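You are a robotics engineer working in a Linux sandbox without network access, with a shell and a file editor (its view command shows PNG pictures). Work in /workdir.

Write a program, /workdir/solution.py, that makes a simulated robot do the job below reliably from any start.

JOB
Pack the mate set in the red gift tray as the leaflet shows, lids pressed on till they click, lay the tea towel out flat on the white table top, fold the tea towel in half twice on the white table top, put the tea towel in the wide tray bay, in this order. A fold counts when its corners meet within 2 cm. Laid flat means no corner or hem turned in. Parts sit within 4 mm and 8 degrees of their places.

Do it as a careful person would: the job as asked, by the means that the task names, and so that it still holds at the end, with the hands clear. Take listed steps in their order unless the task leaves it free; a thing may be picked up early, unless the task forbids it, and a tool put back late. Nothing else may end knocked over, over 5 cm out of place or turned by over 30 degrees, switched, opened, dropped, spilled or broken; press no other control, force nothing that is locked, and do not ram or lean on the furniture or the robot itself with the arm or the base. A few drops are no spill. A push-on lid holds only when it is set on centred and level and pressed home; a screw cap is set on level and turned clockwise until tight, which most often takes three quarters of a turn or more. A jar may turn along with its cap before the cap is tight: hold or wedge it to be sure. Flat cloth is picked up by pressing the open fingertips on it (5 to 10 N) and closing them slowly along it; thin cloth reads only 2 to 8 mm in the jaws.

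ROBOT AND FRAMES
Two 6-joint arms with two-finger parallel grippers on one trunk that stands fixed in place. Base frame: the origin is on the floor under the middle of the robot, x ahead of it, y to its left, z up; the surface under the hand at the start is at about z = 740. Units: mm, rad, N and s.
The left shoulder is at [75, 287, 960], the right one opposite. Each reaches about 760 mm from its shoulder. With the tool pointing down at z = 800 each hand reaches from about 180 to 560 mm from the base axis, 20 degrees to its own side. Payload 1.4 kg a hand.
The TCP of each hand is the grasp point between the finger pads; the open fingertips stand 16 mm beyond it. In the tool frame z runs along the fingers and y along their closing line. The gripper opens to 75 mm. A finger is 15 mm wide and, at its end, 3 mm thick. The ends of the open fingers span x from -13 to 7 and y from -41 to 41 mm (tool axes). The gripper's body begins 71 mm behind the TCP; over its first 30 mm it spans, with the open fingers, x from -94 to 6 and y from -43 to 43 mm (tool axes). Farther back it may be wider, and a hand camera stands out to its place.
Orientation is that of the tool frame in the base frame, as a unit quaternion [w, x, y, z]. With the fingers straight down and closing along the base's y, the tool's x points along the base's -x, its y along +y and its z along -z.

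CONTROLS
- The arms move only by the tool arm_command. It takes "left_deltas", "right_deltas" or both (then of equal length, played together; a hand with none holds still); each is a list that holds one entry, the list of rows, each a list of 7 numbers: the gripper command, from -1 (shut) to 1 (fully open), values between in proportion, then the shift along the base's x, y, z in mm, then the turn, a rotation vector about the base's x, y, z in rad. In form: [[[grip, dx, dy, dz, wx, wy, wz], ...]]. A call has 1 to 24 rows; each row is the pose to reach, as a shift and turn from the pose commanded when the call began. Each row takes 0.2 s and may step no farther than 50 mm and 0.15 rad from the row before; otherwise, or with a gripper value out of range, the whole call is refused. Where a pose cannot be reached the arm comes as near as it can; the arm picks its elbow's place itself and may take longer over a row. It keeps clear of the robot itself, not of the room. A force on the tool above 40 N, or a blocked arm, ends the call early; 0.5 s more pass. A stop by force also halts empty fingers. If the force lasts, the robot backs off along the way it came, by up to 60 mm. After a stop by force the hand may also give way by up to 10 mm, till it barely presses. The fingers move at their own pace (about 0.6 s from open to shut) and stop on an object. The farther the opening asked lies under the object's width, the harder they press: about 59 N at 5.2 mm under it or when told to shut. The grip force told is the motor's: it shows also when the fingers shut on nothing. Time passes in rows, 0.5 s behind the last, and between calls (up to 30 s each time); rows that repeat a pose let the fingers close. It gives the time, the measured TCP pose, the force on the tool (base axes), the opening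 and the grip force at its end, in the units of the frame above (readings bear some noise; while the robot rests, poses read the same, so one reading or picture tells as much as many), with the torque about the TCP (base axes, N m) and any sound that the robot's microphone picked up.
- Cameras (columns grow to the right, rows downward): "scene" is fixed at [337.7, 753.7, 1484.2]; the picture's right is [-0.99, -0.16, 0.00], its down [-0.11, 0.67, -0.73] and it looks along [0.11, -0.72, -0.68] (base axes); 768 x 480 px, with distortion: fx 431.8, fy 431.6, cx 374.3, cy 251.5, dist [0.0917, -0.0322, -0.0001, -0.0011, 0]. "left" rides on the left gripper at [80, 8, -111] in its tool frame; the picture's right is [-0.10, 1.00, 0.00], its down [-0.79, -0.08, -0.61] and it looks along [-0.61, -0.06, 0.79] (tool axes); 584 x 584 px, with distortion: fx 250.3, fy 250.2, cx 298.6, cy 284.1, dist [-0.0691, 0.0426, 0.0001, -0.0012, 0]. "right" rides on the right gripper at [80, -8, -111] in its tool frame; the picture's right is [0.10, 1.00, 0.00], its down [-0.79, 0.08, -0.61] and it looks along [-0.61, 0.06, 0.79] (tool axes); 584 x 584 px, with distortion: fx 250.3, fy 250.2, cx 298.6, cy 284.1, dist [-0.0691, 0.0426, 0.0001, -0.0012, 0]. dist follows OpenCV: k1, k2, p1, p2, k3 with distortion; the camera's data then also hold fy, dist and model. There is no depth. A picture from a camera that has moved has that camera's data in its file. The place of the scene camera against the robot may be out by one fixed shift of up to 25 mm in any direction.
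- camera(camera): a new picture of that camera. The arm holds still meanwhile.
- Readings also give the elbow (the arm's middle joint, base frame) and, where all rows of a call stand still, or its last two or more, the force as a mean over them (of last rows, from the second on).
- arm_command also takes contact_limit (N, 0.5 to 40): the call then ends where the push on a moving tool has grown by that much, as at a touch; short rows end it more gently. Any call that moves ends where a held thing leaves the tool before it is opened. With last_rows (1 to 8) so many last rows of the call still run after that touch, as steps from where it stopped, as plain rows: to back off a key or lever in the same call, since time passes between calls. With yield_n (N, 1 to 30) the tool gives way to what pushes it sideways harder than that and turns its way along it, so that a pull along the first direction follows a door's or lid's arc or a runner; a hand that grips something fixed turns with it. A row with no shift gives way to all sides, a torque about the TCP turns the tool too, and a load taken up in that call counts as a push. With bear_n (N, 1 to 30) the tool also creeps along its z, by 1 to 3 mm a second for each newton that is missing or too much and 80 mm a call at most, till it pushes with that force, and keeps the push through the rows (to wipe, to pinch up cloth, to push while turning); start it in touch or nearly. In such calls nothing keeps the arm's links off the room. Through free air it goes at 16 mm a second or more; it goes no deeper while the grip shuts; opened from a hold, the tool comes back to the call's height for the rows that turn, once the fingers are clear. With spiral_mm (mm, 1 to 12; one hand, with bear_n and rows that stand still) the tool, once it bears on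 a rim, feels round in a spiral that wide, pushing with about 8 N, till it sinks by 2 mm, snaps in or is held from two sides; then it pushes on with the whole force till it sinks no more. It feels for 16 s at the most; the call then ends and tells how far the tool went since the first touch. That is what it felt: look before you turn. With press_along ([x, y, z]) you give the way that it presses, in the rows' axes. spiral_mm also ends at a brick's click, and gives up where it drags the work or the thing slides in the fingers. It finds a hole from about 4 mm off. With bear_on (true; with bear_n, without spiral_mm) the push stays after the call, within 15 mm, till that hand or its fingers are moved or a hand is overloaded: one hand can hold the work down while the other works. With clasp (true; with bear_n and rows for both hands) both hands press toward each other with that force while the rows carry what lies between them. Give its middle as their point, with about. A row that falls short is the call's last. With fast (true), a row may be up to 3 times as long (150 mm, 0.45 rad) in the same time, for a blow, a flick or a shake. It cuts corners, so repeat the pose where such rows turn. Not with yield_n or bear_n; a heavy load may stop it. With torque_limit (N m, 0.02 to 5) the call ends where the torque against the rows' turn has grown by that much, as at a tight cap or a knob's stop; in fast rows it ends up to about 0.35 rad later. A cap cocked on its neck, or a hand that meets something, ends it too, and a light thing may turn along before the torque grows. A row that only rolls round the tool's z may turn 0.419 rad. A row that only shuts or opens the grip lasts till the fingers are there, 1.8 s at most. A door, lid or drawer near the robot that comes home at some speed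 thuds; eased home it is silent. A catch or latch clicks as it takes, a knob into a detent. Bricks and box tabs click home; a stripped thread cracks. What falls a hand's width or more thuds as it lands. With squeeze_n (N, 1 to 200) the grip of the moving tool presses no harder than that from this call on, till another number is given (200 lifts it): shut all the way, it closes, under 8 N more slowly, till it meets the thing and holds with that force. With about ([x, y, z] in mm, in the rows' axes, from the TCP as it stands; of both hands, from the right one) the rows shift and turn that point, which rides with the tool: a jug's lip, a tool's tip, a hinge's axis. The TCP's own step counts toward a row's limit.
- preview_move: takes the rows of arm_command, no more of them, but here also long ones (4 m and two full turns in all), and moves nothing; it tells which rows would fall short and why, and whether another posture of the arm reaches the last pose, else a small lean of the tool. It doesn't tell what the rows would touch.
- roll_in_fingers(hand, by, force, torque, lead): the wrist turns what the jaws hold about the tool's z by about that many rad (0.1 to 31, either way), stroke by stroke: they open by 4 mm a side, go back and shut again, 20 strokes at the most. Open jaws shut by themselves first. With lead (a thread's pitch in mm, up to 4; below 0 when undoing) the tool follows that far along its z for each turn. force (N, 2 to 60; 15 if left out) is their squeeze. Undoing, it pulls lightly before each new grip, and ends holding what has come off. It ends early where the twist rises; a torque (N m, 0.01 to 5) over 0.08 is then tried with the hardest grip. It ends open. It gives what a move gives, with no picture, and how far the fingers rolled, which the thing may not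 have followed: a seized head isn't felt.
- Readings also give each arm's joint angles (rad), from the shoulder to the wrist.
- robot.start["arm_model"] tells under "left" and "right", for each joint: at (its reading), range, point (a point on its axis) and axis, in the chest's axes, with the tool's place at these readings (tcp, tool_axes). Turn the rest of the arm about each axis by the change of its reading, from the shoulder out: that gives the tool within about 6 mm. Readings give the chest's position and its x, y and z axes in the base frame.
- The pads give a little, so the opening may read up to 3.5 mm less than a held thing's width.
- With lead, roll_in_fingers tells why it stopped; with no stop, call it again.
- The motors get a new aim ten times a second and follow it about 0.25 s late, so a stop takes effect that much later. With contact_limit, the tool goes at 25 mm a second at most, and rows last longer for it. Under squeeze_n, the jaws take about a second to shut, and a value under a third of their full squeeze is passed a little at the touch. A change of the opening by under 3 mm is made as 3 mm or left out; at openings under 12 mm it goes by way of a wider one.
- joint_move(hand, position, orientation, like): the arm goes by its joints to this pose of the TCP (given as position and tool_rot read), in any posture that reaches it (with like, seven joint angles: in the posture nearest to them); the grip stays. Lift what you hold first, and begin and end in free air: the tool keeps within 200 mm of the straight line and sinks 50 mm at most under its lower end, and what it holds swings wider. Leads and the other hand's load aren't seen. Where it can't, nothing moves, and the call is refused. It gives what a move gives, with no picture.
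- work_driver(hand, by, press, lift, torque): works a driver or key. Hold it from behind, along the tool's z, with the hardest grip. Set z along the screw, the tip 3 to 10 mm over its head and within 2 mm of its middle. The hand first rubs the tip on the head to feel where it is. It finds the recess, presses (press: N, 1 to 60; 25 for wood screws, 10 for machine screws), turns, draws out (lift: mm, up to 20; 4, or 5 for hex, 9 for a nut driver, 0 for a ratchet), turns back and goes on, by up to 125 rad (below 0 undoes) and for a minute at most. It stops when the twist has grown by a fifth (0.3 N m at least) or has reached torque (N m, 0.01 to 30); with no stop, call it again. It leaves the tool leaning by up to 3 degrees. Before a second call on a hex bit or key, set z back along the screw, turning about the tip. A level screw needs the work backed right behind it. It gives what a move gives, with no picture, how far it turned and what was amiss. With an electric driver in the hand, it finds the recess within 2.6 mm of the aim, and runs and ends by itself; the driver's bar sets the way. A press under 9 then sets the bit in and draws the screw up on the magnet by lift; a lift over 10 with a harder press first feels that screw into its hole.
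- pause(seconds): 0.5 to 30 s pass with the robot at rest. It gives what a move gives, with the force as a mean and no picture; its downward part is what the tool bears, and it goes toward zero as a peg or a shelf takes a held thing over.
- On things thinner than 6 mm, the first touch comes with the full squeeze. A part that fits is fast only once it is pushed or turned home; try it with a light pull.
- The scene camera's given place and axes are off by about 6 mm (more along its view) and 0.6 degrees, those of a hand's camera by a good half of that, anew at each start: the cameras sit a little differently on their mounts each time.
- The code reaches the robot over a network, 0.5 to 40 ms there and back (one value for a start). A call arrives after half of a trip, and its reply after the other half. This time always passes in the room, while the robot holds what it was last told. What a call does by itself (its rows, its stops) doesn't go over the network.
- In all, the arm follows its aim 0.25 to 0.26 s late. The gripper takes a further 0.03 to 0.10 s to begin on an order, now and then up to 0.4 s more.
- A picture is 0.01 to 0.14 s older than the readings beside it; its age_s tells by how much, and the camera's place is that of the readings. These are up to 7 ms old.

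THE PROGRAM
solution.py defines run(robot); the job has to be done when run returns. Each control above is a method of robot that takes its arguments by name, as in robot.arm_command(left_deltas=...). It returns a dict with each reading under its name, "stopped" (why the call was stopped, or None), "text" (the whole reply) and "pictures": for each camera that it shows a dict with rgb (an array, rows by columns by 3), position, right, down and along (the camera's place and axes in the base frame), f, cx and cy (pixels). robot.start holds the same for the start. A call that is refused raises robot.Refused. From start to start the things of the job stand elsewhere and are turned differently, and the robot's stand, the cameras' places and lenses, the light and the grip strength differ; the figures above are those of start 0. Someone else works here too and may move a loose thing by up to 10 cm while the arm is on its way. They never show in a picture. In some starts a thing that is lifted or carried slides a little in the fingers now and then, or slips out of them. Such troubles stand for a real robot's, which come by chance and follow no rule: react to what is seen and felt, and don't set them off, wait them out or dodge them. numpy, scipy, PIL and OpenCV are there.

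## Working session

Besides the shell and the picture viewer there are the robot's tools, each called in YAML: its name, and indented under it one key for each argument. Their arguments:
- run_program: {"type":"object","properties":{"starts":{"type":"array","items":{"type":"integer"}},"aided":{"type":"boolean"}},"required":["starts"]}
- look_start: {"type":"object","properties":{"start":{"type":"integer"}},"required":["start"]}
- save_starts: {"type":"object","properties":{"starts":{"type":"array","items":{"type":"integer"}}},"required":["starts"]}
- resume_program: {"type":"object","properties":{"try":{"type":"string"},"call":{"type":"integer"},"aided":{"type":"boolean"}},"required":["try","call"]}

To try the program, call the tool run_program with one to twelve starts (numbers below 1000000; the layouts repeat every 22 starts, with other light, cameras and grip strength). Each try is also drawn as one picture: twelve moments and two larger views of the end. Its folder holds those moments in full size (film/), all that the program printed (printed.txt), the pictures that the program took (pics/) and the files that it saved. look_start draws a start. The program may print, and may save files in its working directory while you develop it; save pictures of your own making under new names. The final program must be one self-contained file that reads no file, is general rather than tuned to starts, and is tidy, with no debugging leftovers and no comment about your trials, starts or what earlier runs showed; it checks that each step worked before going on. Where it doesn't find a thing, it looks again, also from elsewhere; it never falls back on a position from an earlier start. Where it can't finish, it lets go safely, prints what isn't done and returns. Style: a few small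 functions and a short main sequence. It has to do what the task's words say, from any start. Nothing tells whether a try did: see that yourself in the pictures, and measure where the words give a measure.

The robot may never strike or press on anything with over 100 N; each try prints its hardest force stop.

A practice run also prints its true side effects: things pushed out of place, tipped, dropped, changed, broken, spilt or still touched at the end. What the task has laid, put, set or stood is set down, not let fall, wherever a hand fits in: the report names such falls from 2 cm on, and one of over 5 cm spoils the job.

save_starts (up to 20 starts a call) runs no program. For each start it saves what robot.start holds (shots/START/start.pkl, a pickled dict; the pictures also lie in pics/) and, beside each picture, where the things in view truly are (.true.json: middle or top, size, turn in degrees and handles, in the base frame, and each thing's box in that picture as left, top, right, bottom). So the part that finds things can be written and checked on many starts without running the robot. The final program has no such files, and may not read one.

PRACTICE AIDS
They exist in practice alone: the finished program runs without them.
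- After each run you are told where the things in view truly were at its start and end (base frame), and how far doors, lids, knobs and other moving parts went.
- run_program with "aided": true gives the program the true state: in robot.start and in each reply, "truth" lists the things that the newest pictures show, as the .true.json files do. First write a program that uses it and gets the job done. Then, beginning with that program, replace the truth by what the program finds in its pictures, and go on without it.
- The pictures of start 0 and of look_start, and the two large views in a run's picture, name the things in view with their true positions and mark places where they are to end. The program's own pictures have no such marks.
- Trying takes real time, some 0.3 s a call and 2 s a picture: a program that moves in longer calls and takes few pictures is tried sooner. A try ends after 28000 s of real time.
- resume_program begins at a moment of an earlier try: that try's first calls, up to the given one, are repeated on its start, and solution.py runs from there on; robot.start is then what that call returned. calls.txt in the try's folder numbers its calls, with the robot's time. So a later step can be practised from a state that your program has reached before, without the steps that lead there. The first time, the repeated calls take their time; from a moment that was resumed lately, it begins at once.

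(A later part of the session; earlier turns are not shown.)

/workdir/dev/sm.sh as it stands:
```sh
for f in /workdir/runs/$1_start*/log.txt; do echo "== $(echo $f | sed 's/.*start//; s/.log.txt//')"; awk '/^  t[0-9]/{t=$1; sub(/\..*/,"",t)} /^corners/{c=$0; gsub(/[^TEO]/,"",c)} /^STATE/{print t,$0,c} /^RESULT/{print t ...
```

```bash
cd /workdir; cat src/fold.py
```

```text
# ---------------------------------------------------------------- folding the towel

FOLD_WAY = [(485, 325, 60), (445, 315, 58), (400, 298, 55), (350, 270, 50), (315, 240, 45), (302, 205, 40), (308, 170, 35),
            (335, 130, 22, 12), (358, 88, 12, 26)]
TURN_WAY = [(0.06, 55, 15), (0.2, 110, 0), (0.36, 165, -5), (0.5, 190, -10), (0.64, 165, -15), (0.8, 110, -25), (0.92, 62, -42),
            (0.98, 34, -52), (1, 22, -52)]
HALF_WIDTH = TOWEL[1] / 4  # of the folded towel
MEET = 20.0


def end_pose(point, inward):
    """An end of the folded towel: the middle of its hem, with x pointing inward at this heading."""
    return at(point, CLOTH), about(2, np.radians(inward))


def other_end(end):
    return joined(end, (np.array([TOWEL[0] + 5, 0, 0]), about(2, np.pi)))


def pitched(arm, point, frame, pitch, lean=0):
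    """The hand's pose with its fingertips at a point, leaning outward and swung forward by as much of this pitch as it can."""
    frames = [about(0, -np.radians(lean * arm.side)) @ about(1, -np.radians(angle)) @ frame for angle in np.arange(pitch, -12, -4)]
    poses = [pose for pose in (tip_at(point, frame) for frame in frames) if arm.reaches(*pose, 0.03) and off_base(pose) > 8]
    return poses[0] if poses else reachable(arm, point, frames[0])


def carry(sides, frames, way, step, within=30):
    """Takes both hands side by side along a way of (x, height over the table, pitch, lean). An x may be told for each hand."""
    travel({arm: [pitched(arm, np.array([x[arm] if isinstance(x, dict) else x, y, TABLE + z]), frames[arm], *angles) for x, z, *angles in way]
            for arm, y in sides.items()}, step, within)


def fold_over(bench, far_corners):
    """Lifts the towel by its far corners, lays its lower half down and draws the upper half over it. Returns its left end."""
    arms = [bench.right, bench.left]
    TAG[0] = 'T far'  #D
    yaws = take_edge(bench, [(point, toward(angle)) for point, angle in zip(far_corners, (-45, 45))])
    if None in yaws.values():
        raise Trouble("the towel's corners could not be pinched")
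    frames = {arm: facing(yaws[arm], -np.degrees(np.arcsin(arm.frame[2, 0]))) for arm in arms}
    carry({arm: tips(arm)[1] for arm in arms}, frames, [({arm: min(tips(arm)[0], 515) for arm in arms}, 50, 18), (480, 130, 38)], 30, 40)
    sides = stretch(bench, {arm: about(1, -0.7) @ frames[arm] for arm in arms}, bench.tray_edge + 150)
    if not sides or sides[bench.left] - sides[bench.right] > DIAGONAL:
        raise Trouble("the towel is not held by its long edge")
    carry(sides, frames, [(440, 320, 55), *[(505, 375, 60)] * 3, (505, 345, 60), *FOLD_WAY, ({bench.right: 385, bench.left: 368}, 48, 6, 30)], 18)
    TAG[0] = 'T fold1 aim'  #D
    right, left = (lower_hem(View(arm), tips(arm), arm.side) for arm in arms)
    say('RESULT hems', right and round(right), left and round(left), (corners()[:, :2] + bench.d[:2]).astype(int).tolist() if TRUTH else '')  #D
    right, left = right or (left or 420) + 26, left or (right or 446) - 26
    goals = {bench.right: right - 11, bench.left: left - 21}
    sides = {arm: y + 0.45 * (right - left - 5) for arm, y in sides.items()}
    carry(sides, frames, [({arm: x - 8 for arm, x in goals.items()}, 30, 5, 10), (goals, 12, 0, 0)], 12, 4)
    inward = heading(tips(bench.right) - tips(bench.left))
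    end = end_pose(tips(bench.left) - 33 * toward(inward) - 70 * toward(inward + 90), inward)
    outward = sideways(arms)
    stroke(smooth_out(outward), outward)
    release(bench, *arms)
    park(bench.right)
    return end


def look_at_end(bench, arm, end, height=CLOTH + 6):
    """An end of the folded towel as the hand sees it from above, and the picture."""
    for above, inside in ((210, 20), (270, 60)):
        view = look_down(bench, arm, placed(end, [inside, 0, 0]), facing(0), above)
        if seen := end_near(view, end, height):
            return seen, view
    raise Trouble("the folded towel is not where it should be")


def stacked_corners(view, end, side):
    """The top corner at one side of an end and the corner under it; nothing if the top corner does not lie open."""
    top = corner_near(corners_in(view), placed(end, [0, side * HALF_WIDTH, 0]), 60)
    return [top.point, corner_under(view, top)] if top and top.openness > TURNED else []


def first_fold(bench, far_corners):
    """Folds the towel lengthwise, again if the corners do not meet. Returns its left end and how far the lower layer sticks out there."""
    for _ in range(3):
        end, seen = fold_over(bench, far_corners), []
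        TAG[0] = 'T fold1 check'  #D
        for side, guess in ((-1, other_end(end)), (1, end)):
            end, view = look_at_end(bench, bench.left, guess)
            seen += [pair] if (pair := stacked_corners(view, end, side)) else []
        say('RESULT fold1', [pdist(pair).round().tolist() for pair in seen], pairs())  #D
        miss = max((length(top - under) for top, under in seen), default=np.inf)
        if miss < 17 or len(seen) < 2 or bench.late:
            break
        far_corners = [top for top, _ in seen]
    if miss > MEET:
        bench.doubt("the corners of the first fold do not meet")
    return end, sum((top - under) @ end[1][:, 0] for top, under in seen)


def shove(arm, end, press, goal, gap=70, push=3):
    """Presses the open fingertips on a spot of the folded towel and slides its end to a goal. Returns where the end should then be."""
    swing, shift = wrap(heading(goal[1][:, 0]) - heading(end[1][:, 0])), placed(goal, press) - placed(end, press)
    arm.gap, spot = gap, {arm: pinch_pose(arm, placed(end, press), -swing * 2 / 3, 0)}
    travel(hover(spot, [80, 32]), 40, 8)
    play(hover(spot, [18, 10, 6, 6, 6]), pushes=[0, 0, 1, push, push])
    start, frame = tips(arm), arm.frame
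    for attempt in range(3):
        miss = at(start + shift - tips(arm), 0)
        if attempt and length(miss) < 3.5:
            break
        shares = np.r_[np.linspace(0, 1, 2 + int(max(length(miss) / 18, abs(swing) / 6 * (attempt == 0))))[1:], 1, 1]
        play({arm: [reachable(arm, at(tips(arm) + share * (miss + (4 + 3 * attempt) * unit(miss)), start[2]),
                              about(2, np.radians(swing * max(share, attempt > 0))) @ frame) for share in shares]}, pushes=push)
        say('shove', shift, round(swing), 'miss', tips(arm) - start - shift, round(wrap(yaw_of(arm.frame) - yaw_of(frame) - swing)))  #D
    turned = about(2, np.radians(yaw_of(arm.frame) - yaw_of(frame)))
    end = joined((at(tips(arm) - turned @ start, 0), turned), end)
    ease(arm)
    raise_hands([arm])
    return end


def slide_out(bench, end, overhang):
    """Slides the folded towel until its left end overhangs the table by this much. Returns that end."""
    for attempt in range(5):
        TAG[0] = 'T slide'  #D
        end, view = look_at_end(bench, bench.left, end)
        bench.table_edge = bench.table_edge or table_edge(view, end[0] + [0, 130, 0], 170)
        hem = np.array([end[0][0] if attempt else 305, bench.table_edge + overhang, CLOTH])
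        way = hem[1] - end[0][1]
        say('RESULT edge', round(bench.table_edge - bench.tray_edge, 1), 'way', round(way), pairs())  #D
        if abs(way) < 3.5 + attempt or attempt == 4:
            return end
        goal = end_pose(hem + [0, way / 40, 0], heading(other_end(end)[0] + [0, way, 0] - hem))
        end = shove(bench.left, end, [100 if way > 0 else 365, 0, 0], goal)


def slant(lean, tilt, yaw):
    """Fingers that lean across their jaws, tips toward the robot's right."""
    return about(2, np.radians(yaw)) @ about(0, -np.radians(lean)) @ facing(0, tilt)


def grip_overhang(bench, hem, yaw, low):
    """Grips all layers of an edge that overhangs the table, one finger coming from this far below.

    Returns the grip's depth and the hand's tilt, or None."""
    def rows(way):
        return {arm: [tip_at(at(hem + out * toward(yaw + 90), TABLE + z) - gap / 2 * frame[:, 1], frame) for out, z, gap in way]}

    arm, depth = bench.left, np.clip(hem[1] - bench.table_edge - 4, 12, 20)
    options = sorted(product((35, 30), range(4, 41, 3)), key=lambda pair: pair[1] - 2 * pair[0])
    lean, tilt = next((pair for pair in options if arm.reaches(*tip_at(at(hem - [0, 10, 0], TABLE + 40), slant(*pair, yaw)), 0.03)), options[-1])
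    arm.gap, frame = 75, slant(lean, tilt, yaw)
    travel(rows([(22, 70, 75), (22, 10 - low, 75), (10, -low, 75)]), 30, 5)
    travel(rows([(-depth, -low, 75)]), 10, 4)
    TAG[0] = 'T under'; View(arm)  #D
    way = np.c_[-depth - np.array([0, 0, 0, 1, 3, 5, 6, 6, 6, 6]), [*np.linspace(7 - low, 16, 6), 16, 16, 16, 16], [66, 56, 46, 36, 26, 14, 0, 0, 0, 0]]
    play(rows(way), {arm: way[:, 2]})
    say('RESULT held', arm.opening, lean, tilt, 'depth', round(depth), 'yaw', round(yaw)); TAG[0] = 'T held'; View(arm)  #D
    if has_cloth(arm):
        return depth + 6, tilt
    arm.gap = 75
    travel({arm: [arm.pose()] * 3 + rows([(22, 0, 75), (22, 70, 75)])[arm]}, 15, 20)
    return None


def draw_out(arm, outward):
    """Opens a hand that leans on an edge of the towel, and draws its lower finger out from under it."""
    point, upper = tips(arm), arm.frame[:, 1] * np.sign(arm.frame[2, 1])
    way = [(13, 0, 0), (22, 4, 0), (28, 14, 0), (28, 26, 2), (28, 38, 10), (28, 46, 30)]
    play({arm: [tip_at(point + gap / 2 * upper + out * outward + z * UP, arm.frame) for gap, out, z in way]}, {arm: [gap for gap, *_ in way]})
    raise_hands([arm])


def second_fold(bench, left_end, excess):
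    """Takes the left end where it overhangs the table and turns it over onto the right end. Returns that end."""
    arm = bench.left
    for _ in range(3):
        left_end = slide_out(bench, left_end, 18.5 - 0.25 * excess)
        TAG[0] = 'T aim'  #D
        end, view = look_at_end(bench, arm, other_end(left_end))
        if grip := grip_overhang(bench, left_end[0], heading(left_end[1][:, 0]) + 90, 27):
            turn_over(arm, left_end, end, grip[0] + 0.8 * excess, grip[1])
            lower = stacked_corners(view, end, -1)
            return check_packet(bench, end, lower and [lower[0], lower[1] + max(excess, 0) * end[1][:, 0]])
    raise Trouble("the towel's end could not be gripped")


def turn_over(arm, held_end, end, depth, tilt):
    """Takes the held end of the towel in an arc onto its other end, and lets it go."""
    yaws = heading(held_end[1][:, 0]) + 90, heading(end[1][:, 0]) - 90
    start, goal = tips(arm), placed(end, [depth - 13, 0, 0])
    way = [tip_at(at(start + share * (goal - start), TABLE + z), slant(lean, tilt, yaws[0] + share * (yaws[1] - yaws[0]))) for share, z, lean in TURN_WAY]
    travel({arm: way[:7]}, 20, 30)
    TAG[0] = 'T arc low'; View(arm)  #D
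    travel({arm: way[7:]}, 12, 4)
    TAG[0] = 'T arc laid'; View(arm); say('RESULT laid2', pairs())  #D
    if not has_cloth(arm):
        raise Trouble("the towel slipped")
    draw_out(arm, -end[1][:, 0])


def check_packet(bench, end, lower):
    """Checks that the packet's upper corners lie on the lower ones, and sweeps them open if they are turned in. Returns its end."""
    for attempt in range(2):
        TAG[0] = 'T fold2 done'  #D
        seen, view = look_at_end(bench, bench.left, end)
        upper = stacked_corners(view, seen, -1)
        say('RESULT fold2', [pair and pdist(pair).max().round() for pair in (lower, upper, lower + upper if upper else [])], pairs(), TRUTH and TRUTH['tea towel']['top_z'])  #D
        if attempt or upper:
            break
        sweep_open(bench.left, joined(end, ([0, -HALF_WIDTH, 0], np.eye(3))), (100, 57), 21)
    overshoot = max((end[0] - seen[0]) @ end[1][:, 0], 0)
    lower = [point + 0.3 * overshoot * end[1][:, 0] for point in lower]  # a grip that takes too much cloth draws the lower half back
    say('RESULT judged', round(overshoot), upper and round(pdist(upper + lower).max()))  #D
    if not upper or pdist(upper + lower).max() > MEET:
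        bench.doubt("the corners of the second fold do not meet")
    return seen


# ---------------------------------------------------------------- the folded towel's way into the bay

PACKET_MIDDLE, BAY_HALF = np.array([113.0, 0, 0]), np.array([145, 117])
SWING_WAY = [(20, 2, 26, -6, 25), (80, -8, 34, -27, 12), (138, -48, 38, -52, 0), (176, -115, 38, -78, 0), (182, -190, 38, -103, 0),
             (158, -265, 38, -125, 0), (110, -360, 38, -145, 0)]
RIM_WAY = (-150, 50), (-60, 85), (15, 98), (80, 88), (145, 62)


def take_packet(bench, end):
    """Slides the packet until its crease overhangs the table, and grips it there. Returns the hand's tilt."""
    for attempt in range(8):
        crease = placed(end, 2 * PACKET_MIDDLE)
        way = bench.table_edge + 27 - crease[1]
        say('RESULT crease', 'way', round(way), round(heading(end[1][:, 0])), pairs())  #D
        if abs(way) > 5 + attempt:
            end = shove(bench.left, end, PACKET_MIDDLE, end_pose(end[0] + [0, way, 0], 90), push=5)
        elif grip := grip_overhang(bench, crease, heading(end[1][:, 0]) - 90, 21):
            return grip[1]
        TAG[0] = 'T turned'  #D
        end, _ = look_at_end(bench, bench.left, end)
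    raise Trouble("the folded towel's crease could not be gripped")


def trail_over_rim(bench, tilt):
    """Swings the packet round by its crease and trails it into the bay until only its hems lie on the rim. Returns its end."""
    def pose(point, yaw=-180, lean=0):
        return reachable(arm, point, slant(lean, tilt * lean / 35, max(yaw, arm.bearing(point) - 108)))

    arm, start, x = bench.left, tips(bench.left), np.clip(315 - bench.tray[0][0], -30, 10)
    swing = [pose(at(start + [dx, dy, 0], TABLE + z), *angles) for dx, dy, z, *angles in SWING_WAY]
    way = [pose(placed(bench.tray, [x, TRAY_HALF[1] - inside, z])) for inside, z in RIM_WAY]
    travel({arm: swing + way[:1]}, 18, 30)
    TAG[0] = 'T carried'; scene('carried'); say('RESULT carried', pairs())  #D
    if not has_cloth(arm):
        raise Trouble("the towel slipped")
    travel({arm: way[1:]}, 15, 10)
    TAG[0] = 'T on rim'; scene('rim'); say('RESULT on rim', pairs(), tips(arm) - bench.tray[0], arm.frame[:, 2])  #D
    point = tips(arm)
    fingers({arm: 40}, 5)
    sweep({arm: [point + [0, 10, 15], point + [0, 40, 60]]}, {arm: arm.frame}, 15, 30)
    sweep({arm: [point + [0, 200, 150]]}, {arm: facing(-100)}, 40, 50)
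    park(arm)
    return end_pose(placed(bench.tray, [x, TRAY_HALF[1] + 25, 0]), heading(-bench.tray[1][:, 1]))


def draw_into_bay(bench, end):
    """Slides the packet off the rim and turns it, so that it lies lengthwise in the middle of the bay."""
    arm, bay = bench.right, joined(bench.tray, (at(BAY, 2), np.eye(3)))
    goal = joined(bay, (PACKET_MIDDLE, about(2, np.pi)))
    for attempt in range(5):
        TAG[0] = 'T bay look'  #D
        end, _ = look_at_end(bench, arm, end, CLOTH + (10 if attempt else 28))
        outline = placed(undone(bay), placed(end, [(x, y, 0) for x in (0, TOWEL[0] / 2) for y in (-HALF_WIDTH, HALF_WIDTH)]))[:, :2]
        room = (BAY_HALF - np.abs(outline)).min()
        say('RESULT bay', outline.mean(0), round(heading(end[1][:, 0])), 'room', round(room), pairs(), TRUTH and TRUTH['tea towel']['top_z'])  #D
        if room > 17 - 7 * attempt:
            TRUTH and say('RESULT place', (corners() + bench.d - placed(bench.tray, BAY)).astype(int).tolist()); scene('place')  #D
            return
        end = between(end, shove(arm, end, PACKET_MIDDLE + [np.clip(outline[:, 1].mean() - 40, 0, 60), 0, 0], goal, gap=56, push=4), 0.6)
    raise Trouble("the towel does not lie in the bay")


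def pack_towel(bench):
    """Spreads, folds and packs the towel, and begins again if a step fails."""
    for attempt in range(12):
        try:
            far_corners = [corner.point for corner in spread(bench, heaped=not attempt)[2:]]
            end = second_fold(bench, *first_fold(bench, far_corners))
            with suppress(Trouble):
                bench.find_tray_again()
            park(bench.right, 600)
            return draw_into_bay(bench, trail_over_rim(bench, take_packet(bench, end)))
        except Trouble as trouble:
            say('RESULT trouble', trouble)  #D
            release(bench, bench.right, bench.left)
            if bench.late:
                raise
    raise Trouble("the towel is not packed")
```

```bash
cd /workdir; bash dev/sm.sh 057 | grep -E "^==|fold1|fold2|judged|carried|on rim|bay |place|trouble|hems|crease" | awk '/^== /{p=($2==88||$2==89||$2==90||$2==98||$2==99||$2==93||$2==95||$2==91||$2==94)} p' | cut -c1-140
```

```text
== 88
t510 hems 448 415 [[388,345],[405,-24],[453,-74],[431,396]]
t538 fold1 [[15.0],[9.0]] 03:[-10,9,7] 12:[-6,30,1] 32:[-10,476,0] max 485
t587 fold2 [16.0,19.0,19.0] 03:[-4,-13,-2] 12:[-6,29,1] 32:[17,8,3] max 39 764.0
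t587 judged 3 20
t590 crease way 254 96 03:[-4,-13,-2] 12:[-6,29,1] 32:[17,8,3] max 39
t604 crease way -2 90 03:[-5,-12,-2] 12:[-4,29,1] 32:[17,5,3] max 39
t622 carried 03:[7,11,-2] 12:[-1,-30,1] 32:[-20,-6,2] max 37
t628 on rim 03:[2,11,-3] 12:[5,-28,-11] 32:[-16,-11,4] max 36 [-26.4  69.8  57.2] [ 0.3 -0.6 -0.8]
t643 bay [-2.2 29.1] -86 room -34 03:[2,11,-3] 12:[5,-27,-13] 32:[-16,-11,4] max 36 791.0
t658 bay [-1.8 13. ] -143 room -35 03:[3,2,1] 12:[-20,-7,-19] 32:[-5,3,15] max 41 799.0
t669 bay [1.8 9.3] -179 room 19 03:[3,2,-3] 12:[-29,-7,1] 32:[1,7,4] max 37 772.0
t669 place [[117,94,2],[84,78,2],[113,85,1],[114,92,5]]
== 89
t818 hems 453 412 [[389,407],[391,27],[452,-17],[421,455]]
t845 fold1 [[6.0],[0.0]] 03:[1,0,1] 12:[-8,21,2] 32:[-25,476,0] max 477
t885 fold2 [5.0,7.0,15.0] 03:[2,-6,-4] 12:[-8,21,1] 32:[11,16,14] max 25 768.0
t885 judged 0 15
t889 crease way 252 96 03:[2,-6,-4] 12:[-8,21,1] 32:[11,16,14] max 25
t904 crease way 5 89 03:[2,-5,-4] 12:[-6,22,1] 32:[12,14,14] max 25
t926 carried 03:[1,11,-1] 12:[-1,-23,1] 32:[-16,-16,13] max 26
t931 on rim 03:[1,11,-11] 12:[7,-9,19] 32:[-13,-3,34] max 37 [ 9.5 67.4 58.8] [ 0.2 -0.4 -0.9]
t947 bay [47.3 39.9] -85 room -45 03:[1,11,-12] 12:[6,-8,20] 32:[-13,-1,36] max 38 786.0
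t962 bay [ 6.2 11.4] -177 room 14 03:[10,1,-1] 12:[-16,-13,1] 32:[-11,2,13] max 25 762.0
t962 place [[126,98,13],[111,82,2],[127,95,1],[116,97,14]]
== 90
t614 hems 467 410 [[381,407],[392,7],[471,-16],[406,448]]
t640 fold1 [[12.0],[6.0]] 03:[0,5,0] 12:[-8,8,7] 32:[-53,474,0] max 482
t680 fold2 [12.0,17.0,18.0] 03:[0,-9,2] 12:[-7,7,4] 32:[3,16,6] max 17 760.0
t680 judged 2 17
t684 crease way 253 98 03:[0,-9,2] 12:[-7,7,4] 32:[3,16,6] max 17
t697 crease way 4 89 03:[-1,-9,2] 12:[-6,8,4] 32:[5,15,6] max 17
t717 carried 03:[3,6,1] 12:[4,-11,5] 32:[-8,-16,7] max 19
t722 on rim 03:[0,6,-5] 12:[4,0,30] 32:[-3,-8,37] max 38 [ 9.  67.2 59. ] [ 0.2 -0.4 -0.9]
t738 bay [38.6 33.8] -87 room -36 03:[1,6,-3] 12:[4,-2,33] 32:[-4,-12,38] max 40 785.0
t752 bay [ 9.5 14. ] -178 room 12 03:[3,1,-2] 12:[-15,-4,5] 32:[-19,-3,9] max 21 771.0
t752 place [[123,101,8],[124,99,6],[139,103,1],[120,100,10]]
== 91
t752 hems 466 422 [[389,345],[402,-39],[473,-59],[414,399]]
t780 fold1 [[8.0],[5.0]] 03:[-3,5,2] 12:[4,7,3] 32:[-46,472,7] max 480
t821 fold2 [5.0,23.0,23.0] 03:[2,-7,-3] 12:[5,6,1] 32:[5,3,3] max 10 763.0
t821 judged 4 23
t825 crease way 258 99 03:[2,-7,-3] 12:[5,6,1] 32:[5,3,3] max 10
t838 crease way 2 90 03:[1,-7,-3] 12:[5,6,1] 32:[5,3,3] max 10
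t857 carried 03:[2,7,-4] 12:[-7,-3,1] 32:[-9,-3,4] max 10
t863 on rim 03:[-1,4,-7] 12:[-5,-4,9] 32:[-8,-5,15] max 18 [ 6.2 67.9 59.4] [ 0.2 -0.6 -0.8]
t877 bay [31.4 47.1] -85 room -53 03:[-1,4,-8] 12:[-6,-5,10] 32:[-9,-6,16] max 19 787.0
t894 bay [ 3.5 10.8] -164 room -9 03:[3,2,0] 12:[-3,0,1] 32:[0,-2,6] max 8 767.0
t904 bay [1.9 0.9] -178 room 25 03:[2,6,-3] 12:[-3,0,2] 32:[0,-5,5] max 7 765.0
t904 place [[116,88,3],[111,87,3],[114,87,1],[114,82,6]]
== 93
t702 hems 451 430 [[386,412],[406,15],[454,-18],[441,448]]
t730 fold1 [[1.0],[4.0]] 03:[2,-3,1] 12:[4,0,3] 32:[-14,476,0] max 476
t770 fold2 [5.0,11.0,11.0] 03:[1,0,-1] 12:[3,1,1] 32:[4,-2,7] max 8 759.0
t770 judged 5 11
t775 crease way 263 97 03:[1,0,-1] 12:[3,1,1] 32:[4,-2,7] max 8
t789 crease way 3 90 03:[0,0,-1] 12:[3,0,1] 32:[4,-3,7] max 9
t808 carried 03:[-1,0,-2] 12:[-3,0,2] 32:[-3,2,7] max 8
t813 on rim 03:[-5,2,-12] 12:[-3,-4,0] 32:[-1,-12,18] max 22 [ 3.7 71.7 56. ] [ 0.2 -0.4 -0.9]
t828 bay [27.7 14.2] -95 room -20 03:[-4,1,-11] 12:[-3,-3,1] 32:[-1,-9,18] max 20 803.0
t843 bay [19.8  0.4] -173 room 1 03:[-4,4,-1] 12:[1,0,2] 32:[6,-3,7] max 10 770.0
t855 bay [ 4.8 -1. ] -180 room 25 03:[-3,4,-1] 12:[0,-1,2] 32:[5,-4,7] max 9 766.0
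t855 place [[118,85,7],[116,84,3],[116,85,1],[121,81,8]]
== 94
t710 hems 455 397 [[395,420],[405,19],[451,-16],[417,451]]
t739 fold1 [[13.0],[0.0]] 03:[0,3,0] 12:[12,12,3] 32:[-13,472,-1] max 475
t790 trouble the folded towel is not where it should be
== 95
t436 hems 453 411 [[401,444],[398,69],[458,48],[431,508]]
t463 fold1 [[0.0],[4.0]] 03:[-1,-4,3] 12:[-2,-4,4] 32:[-26,477,0] max 482
t504 fold2 [4.0,5.0,7.0] 03:[-6,2,-3] 12:[-1,-4,2] 32:[1,3,6] max 10 756.0
t504 judged 0 7
t513 crease way 256 95 03:[-6,2,-3] 12:[-1,-4,2] 32:[1,3,6] max 10
t528 crease way 4 90 03:[-5,3,-3] 12:[-1,-4,2] 32:[1,3,6] max 10
t548 carried 03:[3,-2,-2] 12:[3,3,3] 32:[-1,-7,5] max 12
t554 on rim 03:[1,-7,-7] 12:[0,9,5] 32:[1,12,25] max 28 [ 1.1 69.7 58. ] [ 0.1 -0.2 -1. ]
t569 bay [43.2 39.8] -91 room -40 03:[2,-7,-8] 12:[-1,7,4] 32:[0,11,25] max 27 785.0
t584 bay [ 4.2 10.7] -159 room -14 03:[2,0,-5] 12:[3,-1,3] 32:[-4,-3,5] max 8 783.0
t596 bay [0.6 1.2] -179 room 29 03:[1,0,-2] 12:[3,-1,2] 32:[-6,-5,6] max 11 762.0
t596 place [[117,86,5],[125,90,3],[122,91,1],[116,86,7]]
== 98
t438 hems 444 421 [[391,367],[408,-28],[449,-63],[432,393]]
t466 fold1 [[0.0],[0.0]] 03:[-6,-4,2] 12:[1,-3,4] 32:[-29,462,0] max 466
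t479 trouble the folded towel is not where it should be
t711 hems 445 403 [[395,359],[401,-35],[449,-57],[404,407]]
t739 fold1 [[1.0],[0.0]] 03:[13,-3,0] 12:[3,-2,4] 32:[-38,474,0] max 478
t793 fold2 [0.0,7.0,8.0] 03:[14,0,-1] 12:[3,-1,3] 32:[-8,-5,9] max 14 766.0
t793 judged 2 8
t796 crease way 260 92 03:[14,0,-1] 12:[3,-1,3] 32:[-8,-5,9] max 14
t810 crease way 4 90 03:[15,-1,-1] 12:[3,-1,3] 32:[-9,-4,9] max 15
t829 carried 03:[-14,10,-4] 12:[-3,2,2] 32:[9,-4,10] max 18
t835 on rim 03:[-18,2,-1] 12:[-4,-1,1] 32:[10,-4,11] max 18 [ 5.2 63.9 65.9] [ 0.2 -0.6 -0.8]
t850 bay [11.2 15.7] -91 room -15 03:[-18,2,-1] 12:[-5,-1,2] 32:[9,-4,11] max 18 803.0
t867 bay [ 4.5 -0. ] -146 room -20 03:[-9,6,13] 12:[-1,0,7] 32:[12,-6,2] max 17 785.0
t877 bay [-1.3 -0.3] -177 room 24 03:[1,21,-1] 12:[1,3,3] 32:[4,-17,9] max 21 774.0
t877 place [[109,92,9],[105,91,4],[104,88,1],[108,71,10]]
== 99
t532 hems 447 417 [[373,452],[408,74],[451,28],[432,498]]
t560 fold1 [[14.0]] 03:[-16,12,4] 12:[12,12,3] 32:[-9,475,0] max 488
t602 fold2 [14.0,3.0,14.0] 03:[0,-11,-6] 12:[12,13,0] 32:[10,6,7] max 18 768.0
t602 judged 12 15
t611 crease way 260 100 03:[0,-11,-6] 12:[12,13,0] 32:[10,6,7] max 18
t625 crease way -3 90 03:[-2,-10,-3] 12:[14,11,0] 32:[11,4,5] max 18
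t646 carried 03:[5,15,-6] 12:[-15,-8,0] 32:[-12,-9,7] max 17
t652 on rim 03:[2,18,-16] 12:[-6,-18,32] 32:[-5,-21,44] max 49 [10.9 71.8 60.9] [ 0.1 -0.2 -1. ]
t667 bay [54.  28.5] -88 room -28 03:[3,18,-15] 12:[-6,-17,33] 32:[-5,-20,44] max 49 791.0
t683 bay [11.1 16.4] -170 room -3 03:[19,2,1] 12:[-28,0,-1] 32:[-27,-2,0] max 28 780.0
t694 bay [ 5.7 -2.8] -179 room 24 03:[19,-1,-5] 12:[-27,4,2] 32:[-27,-2,7] max 28 780.0
t694 place [[138,81,3],[119,88,3],[146,84,1],[119,82,8]]
```

```bash
cd /workdir; cat src/pack.py
```

```text
# ---------------------------------------------------------------- packing the set

PARTS = [(kind, colour) for kind in ("tin", "lid") for colour in ("green", "pink", "orange")] + [("cup", "cup")]
PATIENCE = 1200.0  # seconds; after that a doubtful step is reported instead of being done again
PAD = np.array([-3.0, 0.0, 10.0])
GRIP_HEIGHTS = {"tin": 56, "cup": 47, "lid": 11}
SEAT_HEIGHTS = {"tin": TRAY_FLOOR, "cup": TRAY_FLOOR, "lid": TRAY_FLOOR + 78}
PLAY_IN_HAND = {"tin": [3, 3, 2, 2, 2, 0], "cup": [2, 2, 1, 1, 1, 0], "lid": [2, 2, 1, 0, 0, 0]}
STRAW_SEAT = np.array([-90.0, -122.6, 29.0]), about(2, np.pi / 2)
STRAW_GRIP = np.array([-3.0, 0, 8]), np.diag([1.0, -1, -1])
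SURVEY_LOOKS = [(130, 90, 230, -10, 32), (130, -100, 230, 10, 32), (90, 0, 290, 0, 25), (150, 190, 230, -20, 35),
                (150, -200, 230, 20, 35), (-40, -20, 280, 0, 8)]


class Bench:
    """The arms, and what is known about the table, the tray and the parts of the set."""

    def __init__(self, left, right, tray):
        self.left, self.right, self.tray, self.poses, self.packed = left, right, tray, {}, []
        self.table_edge = None

    @property
    def tray_edge(self):
        """The y of the tray's left side. The towel is worked on between there and the table's left edge."""
        return placed(self.tray, TRAY_CORNERS)[:, 1].max()

    @property
    def right_edge(self):
        """The y at which the right end of the spread towel is to lie."""
        return max(self.tray_edge + 50, -70)

    @property
    def late(self):
        return max(self.left.time, self.right.time) > PATIENCE

    def doubt(self, reason):
        """Gives up the present try, unless it is too late for another."""
        if not self.late:
            raise Trouble(reason)
        print(f"In doubt: {reason}.")

    def tops(self, *left_out):
        return np.reshape([placed(pose, HEIGHTS[key[0]] * UP) for key, pose in self.poses.items() if key not in left_out], (-1, 3))

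    def seat(self, key, tray=None):
        return joined(tray or self.tray, (at(RINGS[key[1]], SEAT_HEIGHTS[key[0]]), np.eye(3)))

    def look_for(self, view, keys):
        """Notes where these parts are now, as far as the picture shows them. Returns those that it shows."""
        seen = {key: spot(view, *key, *((self.poses[key][0], 130) if key in self.poses else (self.tray[0] + [200, 0, 0], 380)))
                for key in keys}
        say('look_for', {k: p and p[0] for k, p in seen.items()})  #D
        seen = {key: pose for key, pose in seen.items() if pose}
        self.poses.update(seen)
        return list(seen)

    def survey(self, keys):
        """Looks from one place after another until these parts are found."""
        for key in keys:
            self.poses.pop(key, None)
        for *offset, yaw, tilt in SURVEY_LOOKS:
            if missing := [key for key in keys if key not in self.poses]:
                self.look_for(look_from(self.right, placed(self.tray, offset), yaw, tilt), missing)

    def tray_in(self, view):
        """The tray's pose as this picture shows it; looks from higher up if the tray has been moved."""
        for key, pose in self.poses.items():
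            view.hide(placed(pose, np.vstack([circle(z * UP, RADIUS + 2.5) for z in (20 * (key in self.packed), HEIGHTS[key[0]] + 2)])))
        pose, share = max((fit([view], tray_outline, self.tray, [8, 8, 3, 1, 1, 2], reaches) for reaches in ((10, 5, 3, 2), (24, 12, 6, 3, 2))),
                          key=lambda found: found[1])
        say('tray_in', pose[0], np.degrees(turn_vector(pose[1])), round(share, 2))  #D
        if share < 0.4:
            return None
        self.place_tray(pose)
        return pose

    def place_tray(self, pose):
        self.tray = at(pose[0], TABLE), about(2, np.radians(heading(pose[1][:, 0])))
        self.poses.update({key: self.seat(key) for key in self.packed})

    def find_tray_again(self):
        rise(self.right, 930)
        for *offset, yaw, tilt in TRAY_LOOKS[self.right.name]:
            if pose := find_tray(look_from(self.right, self.tray[0] + offset + 40 * UP, yaw, tilt), self.tray[0], 0.45):
                say('RESULT tray again', pose[0] - self.tray[0], round(heading(pose[1][:, 0]) - heading(self.tray[1][:, 0]), 1))  #D
                return self.place_tray(pose)
        raise Trouble("the tray is not to be seen")


def clearance(pose, tops):
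    """How far the hand and its camera's view stay from the table, the robot and parts with these tops."""
    centres = placed(pose, HAND_BALLS[:, :3])
    offsets = centres[:, None] - tops
    apart = np.hypot(np.maximum(length(offsets[..., :2]) - RADIUS, 0), np.maximum(offsets[..., 2], 0))
    return min(off_base(pose), (np.c_[apart, centres[:, 2] - TABLE + 8].min(1) - HAND_BALLS[:, 3]).min())


def handiest(arm, poses, tops):
    """Of these poses of the hand, the least awkward one that is in reach and clear of the other parts."""
    def cost(pose):
        joints = np.degrees(arm.joints(*pose))
        lean = np.degrees(np.arccos(-pose[1][2, 2]))
        return lean + 0.15 * abs(joints[5]) + 0.2 * abs(joints[4]) + 4 * max(0, 12 - clearance(pose, tops))

    poses = [(p, f) for p, f in poses if arm.reaches(p, f, 0.07) and arm.reaches(p + 50 * UP, f)]
    if not poses:
        raise Trouble(f"it is out of the {arm.name} hand's reach")
    return min(poses, key=cost)


def rise(arm, height):
    if arm.point[2] < height - 5:
        move(arm, at(arm.point, height), within=20)


def cross_to(arm, goal, tops, hanging):
    """Takes the hand, and what hangs that far below it, over the parts that stand in its way."""
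    way = line(arm.point, goal[0], 20)
    in_way = length(way[:, None, :2] - tops[:, :2]).min(0) < 90
    height = max(max([TABLE + 36, *tops[in_way, 2]]) + 14 + hanging, goal[0][2])
    rise(arm, height)
    travel({arm: [(at(goal[0], height), goal[1]), goal]})


def grip_on(point, frame):
    return point - frame @ PAD, frame


def come_over(bench, key):
    """Brings the open hand over a part, following it if it is moved. Returns the frame for the grip, or None."""
    arm, kind = bench.right, key[0]
    for _ in range(5):
        before = bench.poses[key]
        point = placed(before, GRIP_HEIGHTS[kind] * UP)
        frames = [facing(arm.bearing(point) + yaw, tilt) for yaw in range(-60, 61, 10) for tilt in range(0, 56, 3)]
        hand, frame = handiest(arm, [grip_on(point, frame) for frame in frames], bench.tops(key))
        say('clearance', key, round(clearance((hand, frame), bench.tops(key, ("tin", key[1])))))  #D
        if clearance((hand, frame), bench.tops(key, ("tin", key[1]))) < -12:
            raise Trouble(f"the {key[1]} {kind} is hemmed in")
        hover = at(hand, before[0][2] + HEIGHTS[kind] + 45) + 20 * unit(at(frame[:, 0], 0))
        cross_to(arm, (hover, frame), bench.tops(), 20)
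        TAG[0] = 'hover ' + ' '.join(key)  #D
        if key not in bench.look_for(View(arm), [other for other in bench.poses if other == key or other[0] != "lid" and other not in bench.packed]):
            return None
        if length(bench.poses[key][0] - before[0]) < 15:
            return frame
    return None


def take(bench, key):
    """Grips a part. Returns its pose in the hand, or None."""
    arm, kind = bench.right, key[0]
    arm.gap = 72
    if (frame := come_over(bench, key)) is None:
        return None
    for above in (HEIGHTS[kind] - GRIP_HEIGHTS[kind] + 16, 0):
        before = bench.poses[key]
        move(arm, *grip_on(placed(before, GRIP_HEIGHTS[kind] * UP) + above * UP, frame), step=15, within=4)
        TAG[0] = 'at ' + ' '.join(key)  #D
        if bench.look_for(View(arm), [key]) and length(bench.poses[key][0] - before[0]) > 15:
            return None
    move(arm, *grip_on(placed(bench.poses[key], GRIP_HEIGHTS[kind] * UP), frame), within=4)
    fingers({arm: 0}, rows=4)
    if not holds(arm):
        return None
    held = joined(undone(arm.pose()), bench.poses[key])
    held = held[0] - [0, placed(held, GRIP_HEIGHTS[kind] * UP)[1], 0], held[1]
    TAG[0] = 'shut ' + ' '.join(key)  #D
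    return in_hand(View(arm), key, held, 0.55)


def holds(arm):
    return 44 < arm.opening < 60


def in_hand(view, key, held, least):
    """The pose of a held part in the hand: as the picture shows it if it does, else as it was."""
    pose, share = settle(view, *key, joined(view.hand, held), PLAY_IN_HAND[key[0]])
    seen = joined(undone(view.hand), pose)
    say('in_hand', seen[0], seen[0] - held[0], np.degrees(turn_vector(seen[1] @ held[1].T)), round(share, 2))  #D
    return seen if share > least else held


def way_in(kind, seat, forward_way):
    """Poses and pushes that lead a part into its seat. A tin goes in tipped, its leading edge first."""
    if kind == "lid":
        return [((placed(seat, z * UP), seat[1]), push) for z, push in zip((14, 11, 8, 6, 4, 2, 1, 1, 1), (0, 0, 0, 1, 2, 4, 6, 7, 7))]
    if kind == "cup":
        return [((placed(seat, z * UP), seat[1]), push) for z, push in zip(np.linspace(28, -1, 12), np.linspace(0, 3, 12))]
    steps = [(-4.5, 27, 10, 0), (-4.5, 18, 10, 0), (2, 15.5, 10, 1), (2, 12, 0, 2), (0, -1, 0, 3), (0, -1, 0, 3)]
    way = []
    for ahead, height, tip, push in [steps[0], *np.vstack([line(*pair, 5)[1:] for pair in zip(steps, steps[1:])])][:-2]:
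        tipped = turn(np.cross(UP, forward_way) * np.radians(tip))
        way.append(((placed(seat, height * UP) + (RADIUS + ahead) * forward_way - tipped @ forward_way * RADIUS, tipped @ seat[1]), push))
    return way


def lead_in(arm, rows, pushes, feel):
    """Leads a held part home, feeling round for its seat if it is to and the part stays high. Returns how high it stays."""
    point, frame = rows[-1]
    play({arm: rows}, pushes=pushes)
    say('short', arm.point[2] - point[2] + 1)  #D
    if feel and arm.point[2] > point[2]:
        play({arm: [(spot, frame) for spot in [*circle(point, 3.5, 0, 495, 12), point, point]]}, pushes=6)
        say('RESULT felt', arm.point - point)  #D
    short = arm.point[2] - point[2]
    ease(arm)
    return short


def put_in(bench, key, held):
    """Carries a held part to its seat and puts it in, or a lid on. Tells whether it got there."""
    arm, kind = bench.right, key[0]
    tops, seat = bench.tops(key, ("tin", key[1])), bench.seat(key)
    spun = [joined((seat[0], about(2, np.radians(spin))), undone(held)) for spin in range(0, 360, 8)]
    spin = seat[1].T @ handiest(arm, spun, tops)[1] @ held[1]

    def rows_for(tray):
        seat = joined(bench.seat(key, tray), (np.zeros(3), spin))
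        way = way_in(kind, seat, -unit(at(joined(seat, undone(held))[1][:, 0], 0)))
        return [joined(pose, undone(held)) for pose, _ in way], [push for _, push in way]

    for attempt in range(5):
        point, frame = rows_for(bench.tray)[0][0]
        if length((point - arm.point)[:2]) > 25:
            cross_to(arm, (point + 14 * UP, frame), bench.tops(key), arm.point[2] - joined(arm.pose(), held)[0][2] + 4)
        else:
            move(arm, at(arm.point, point[2] + 8), step=15)
        for look in range(5):
            if not holds(arm):
                return False
            TAG[0] = 'over ' + ' '.join(key)  #D
            view = View(arm)
            held = in_hand(view, key, held, 0.6 if kind == "tin" else 0.8)
            bench.poses[key] = joined(view.hand, held)
            if not (tray := bench.tray_in(view)):
                bench.find_tray_again()
                break
            rows, pushes = rows_for(tray)
            miss = placed(rows[0], held[0]) - bench.poses[key][0]
            say('miss', miss, true_miss(key))  #D
            if look == 4 or length(miss[:2]) < 2 and abs(miss[2]) < 6:
                short = lead_in(arm, rows, pushes, kind == "lid")
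                if holds(arm) and short < (1 + 1.5 * attempt if kind == "lid" else 5):
                    return True
                break
            move(arm, *rows[0], step=10, within=20)
    return False


def let_go(arm, gap):
    fingers({arm: gap})
    move(arm, arm.point + 55 * UP, step=20, within=20)


def press_lid(bench, key):
    """Presses with both fingertips on a lid that lies on its tin."""
    arm, top = bench.right, placed(bench.seat(key), HEIGHTS["lid"] * UP)
    frames = [facing(arm.bearing(top) + yaw, tilt) for yaw in range(-60, 61, 10) for tilt in range(-12, 31, 3)]
    point, frame = handiest(arm, [tip_at(top, frame) for frame in frames], bench.tops(key, ("tin", key[1])))
    arm.gap = 28
    travel({arm: [(point + z * UP, frame) for z in (40, 20)]}, 20, 4)
    play({arm: [(point + z * UP, frame) for z in (14, 9, 5, 3, *[0] * 8)]}, pushes=[0, 0, 0, 2, 6, 11, 16, 21, 25, 28, 28, 28])
    TAG[0] = 'pressed ' + ' '.join(key)  #D
    ease(arm)
    move(arm, arm.point + 45 * UP, step=20, within=20)


def pack_part(bench, key):
    """Packs one part. If it does not go home, it is taken afresh."""
    arm, clicks = bench.right, bench.right.clicks
    for _ in range(5):
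        if key not in bench.poses:
            bench.survey([key])
        if key in bench.poses and (held := take(bench, key)):
            taken = arm.pose()
            with suppress(Trouble):
                if put_in(bench, key, held):
                    TAG[0] = 'in ' + ' '.join(key); say('true', true_miss(key))  #D
                    let_go(arm, 68)
                    bench.poses[key] = bench.seat(key)
                    TAG[0] = 'set ' + ' '.join(key); view = View(arm); say('SET', key, true_miss(key), key[0] == 'lid' and (p := spot(view, *key, bench.poses[key][0], 130)) and p[0] - bench.poses[key][0], SCORE)  #D
                    for _ in range(2):
                        if key[0] == "lid" and arm.clicks == clicks:
                            press_lid(bench, key)
                    if key[0] == "lid" and arm.clicks == clicks:
                        say('RESULT no click', key)  #D
                        continue
                    TAG[0] = 'done ' + ' '.join(key); View(arm); say('DONE', key, true_miss(key))  #D
                    return bench.packed.append(key)
            say('RESULT not home', key, arm.opening)  #D
            if holds(arm):
                cross_to(arm, (taken[0] + 20 * UP, taken[1]), bench.tops(key), GRIP_HEIGHTS[key[0]] + 15)
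                move(arm, *taken, step=10)
        let_go(arm, 72)
        bench.poses.pop(key, None)
    raise Trouble(f"the {'mate' if key[0] == 'cup' else key[1]} {key[0]} is not packed")


def rolled(bench, straw, held):
    """The handiest pose of the hand that holds the straw so; the straw may roll about its own axis."""
    poses = [joined((straw[0], straw[1] @ about(0, np.radians(roll))), undone(held)) for roll in range(-40, 41, 2)]
    return handiest(bench.right, poses, bench.tops())


def find_straw(bench):
    for *offset, yaw, tilt in SURVEY_LOOKS[1:] + SURVEY_LOOKS[:1]:
        view = look_from(bench.right, placed(bench.tray, offset), yaw, tilt)
        for height in (30, 9):
            if straw := spot_straw(view, placed(bench.tray, [130, -40, height]), 300):
                return straw
    raise Trouble("the straw is not to be seen")


def take_straw(bench, straw):
    """Grips the straw. Returns its pose in the hand, or None."""
    arm = bench.right
    arm.gap = 36
    for above in (55, 22):
        point, frame = rolled(bench, straw, STRAW_GRIP)
        cross_to(arm, (point + above * UP, frame), bench.tops(), 20)
        TAG[0] = 'hover straw'  #D
        before, straw = straw, spot_straw(View(arm), straw[0], 60)
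        say('straw', straw and straw[0], SCORE)  #D
        if not straw or above < 30 and length(straw[0] - before[0]) > 15:
            return None
    move(arm, *rolled(bench, straw, STRAW_GRIP), step=10, within=3)
    fingers({arm: 0}, rows=4)
    held = joined(undone(arm.pose()), straw)
    return (held[0] * [1, 0, 1], STRAW_GRIP[1]) if arm.opening > 3 else None


def lay_straw(bench, held):
    """Lays the held straw in the clips."""
    arm = bench.right
    point, frame = rolled(bench, joined(bench.tray, STRAW_SEAT), held)
    cross_to(arm, (point + 22 * UP, frame), bench.tops(), 25)
    for look in range(5):
        if arm.opening < 3:
            return
        TAG[0] = 'over straw'  #D
        view = View(arm)
        straw, share = fit([view], straw_outline, joined(view.hand, held), [4, 0.5, 1.5, 0, 2, 0.5], (10, 4, 2))
        held = joined(undone(view.hand), straw) if share > 0.3 else held
        view.hide(placed(straw, np.vstack([circle([x, 0, 0], 8) for x in (-75, 72)])))
        if not (tray := bench.tray_in(view)):
            bench.find_tray_again()
            return lay_straw(bench, held)
        point, frame = rolled(bench, joined(tray, STRAW_SEAT), held)
        say('miss', point - arm.point, held[0], share, true_miss('straw'))  #D
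        if look and length((point - arm.point)[:2]) < 1.5:
            break
        move(arm, point + 11 * UP, frame, step=10, within=20)
    play({arm: [(point + z * UP, frame) for z in (8, 5, 2, 0, -2, -2)]}, pushes=0)
    ease(arm)


def pack_straw(bench):
    arm, straw = bench.right, None
    for _ in range(5):
        if held := take_straw(bench, straw or find_straw(bench)):
            lay_straw(bench, held)
        let_go(arm, 30)
        TAG[0] = 'done straw'  #D
        view = View(arm)
        straw = spot_straw(view, placed(bench.tray, STRAW_SEAT[0]), 40)
        seat = joined(bench.tray_in(view) or bench.tray, STRAW_SEAT)
        say('DONE straw', straw and placed(undone(seat), straw[0]), SCORE, true_miss('straw'))  #D
        if straw and length((straw[0] - seat[0])[:2]) < 2.6 and straw[1][:, 0] @ seat[1][:, 0] > 0.997:
            return
    raise Trouble("the straw does not lie in its clips")


def pack_set(bench):
    bench.survey(PARTS)
    for key in PARTS:
        pack_part(bench, key)
    pack_straw(bench)
```

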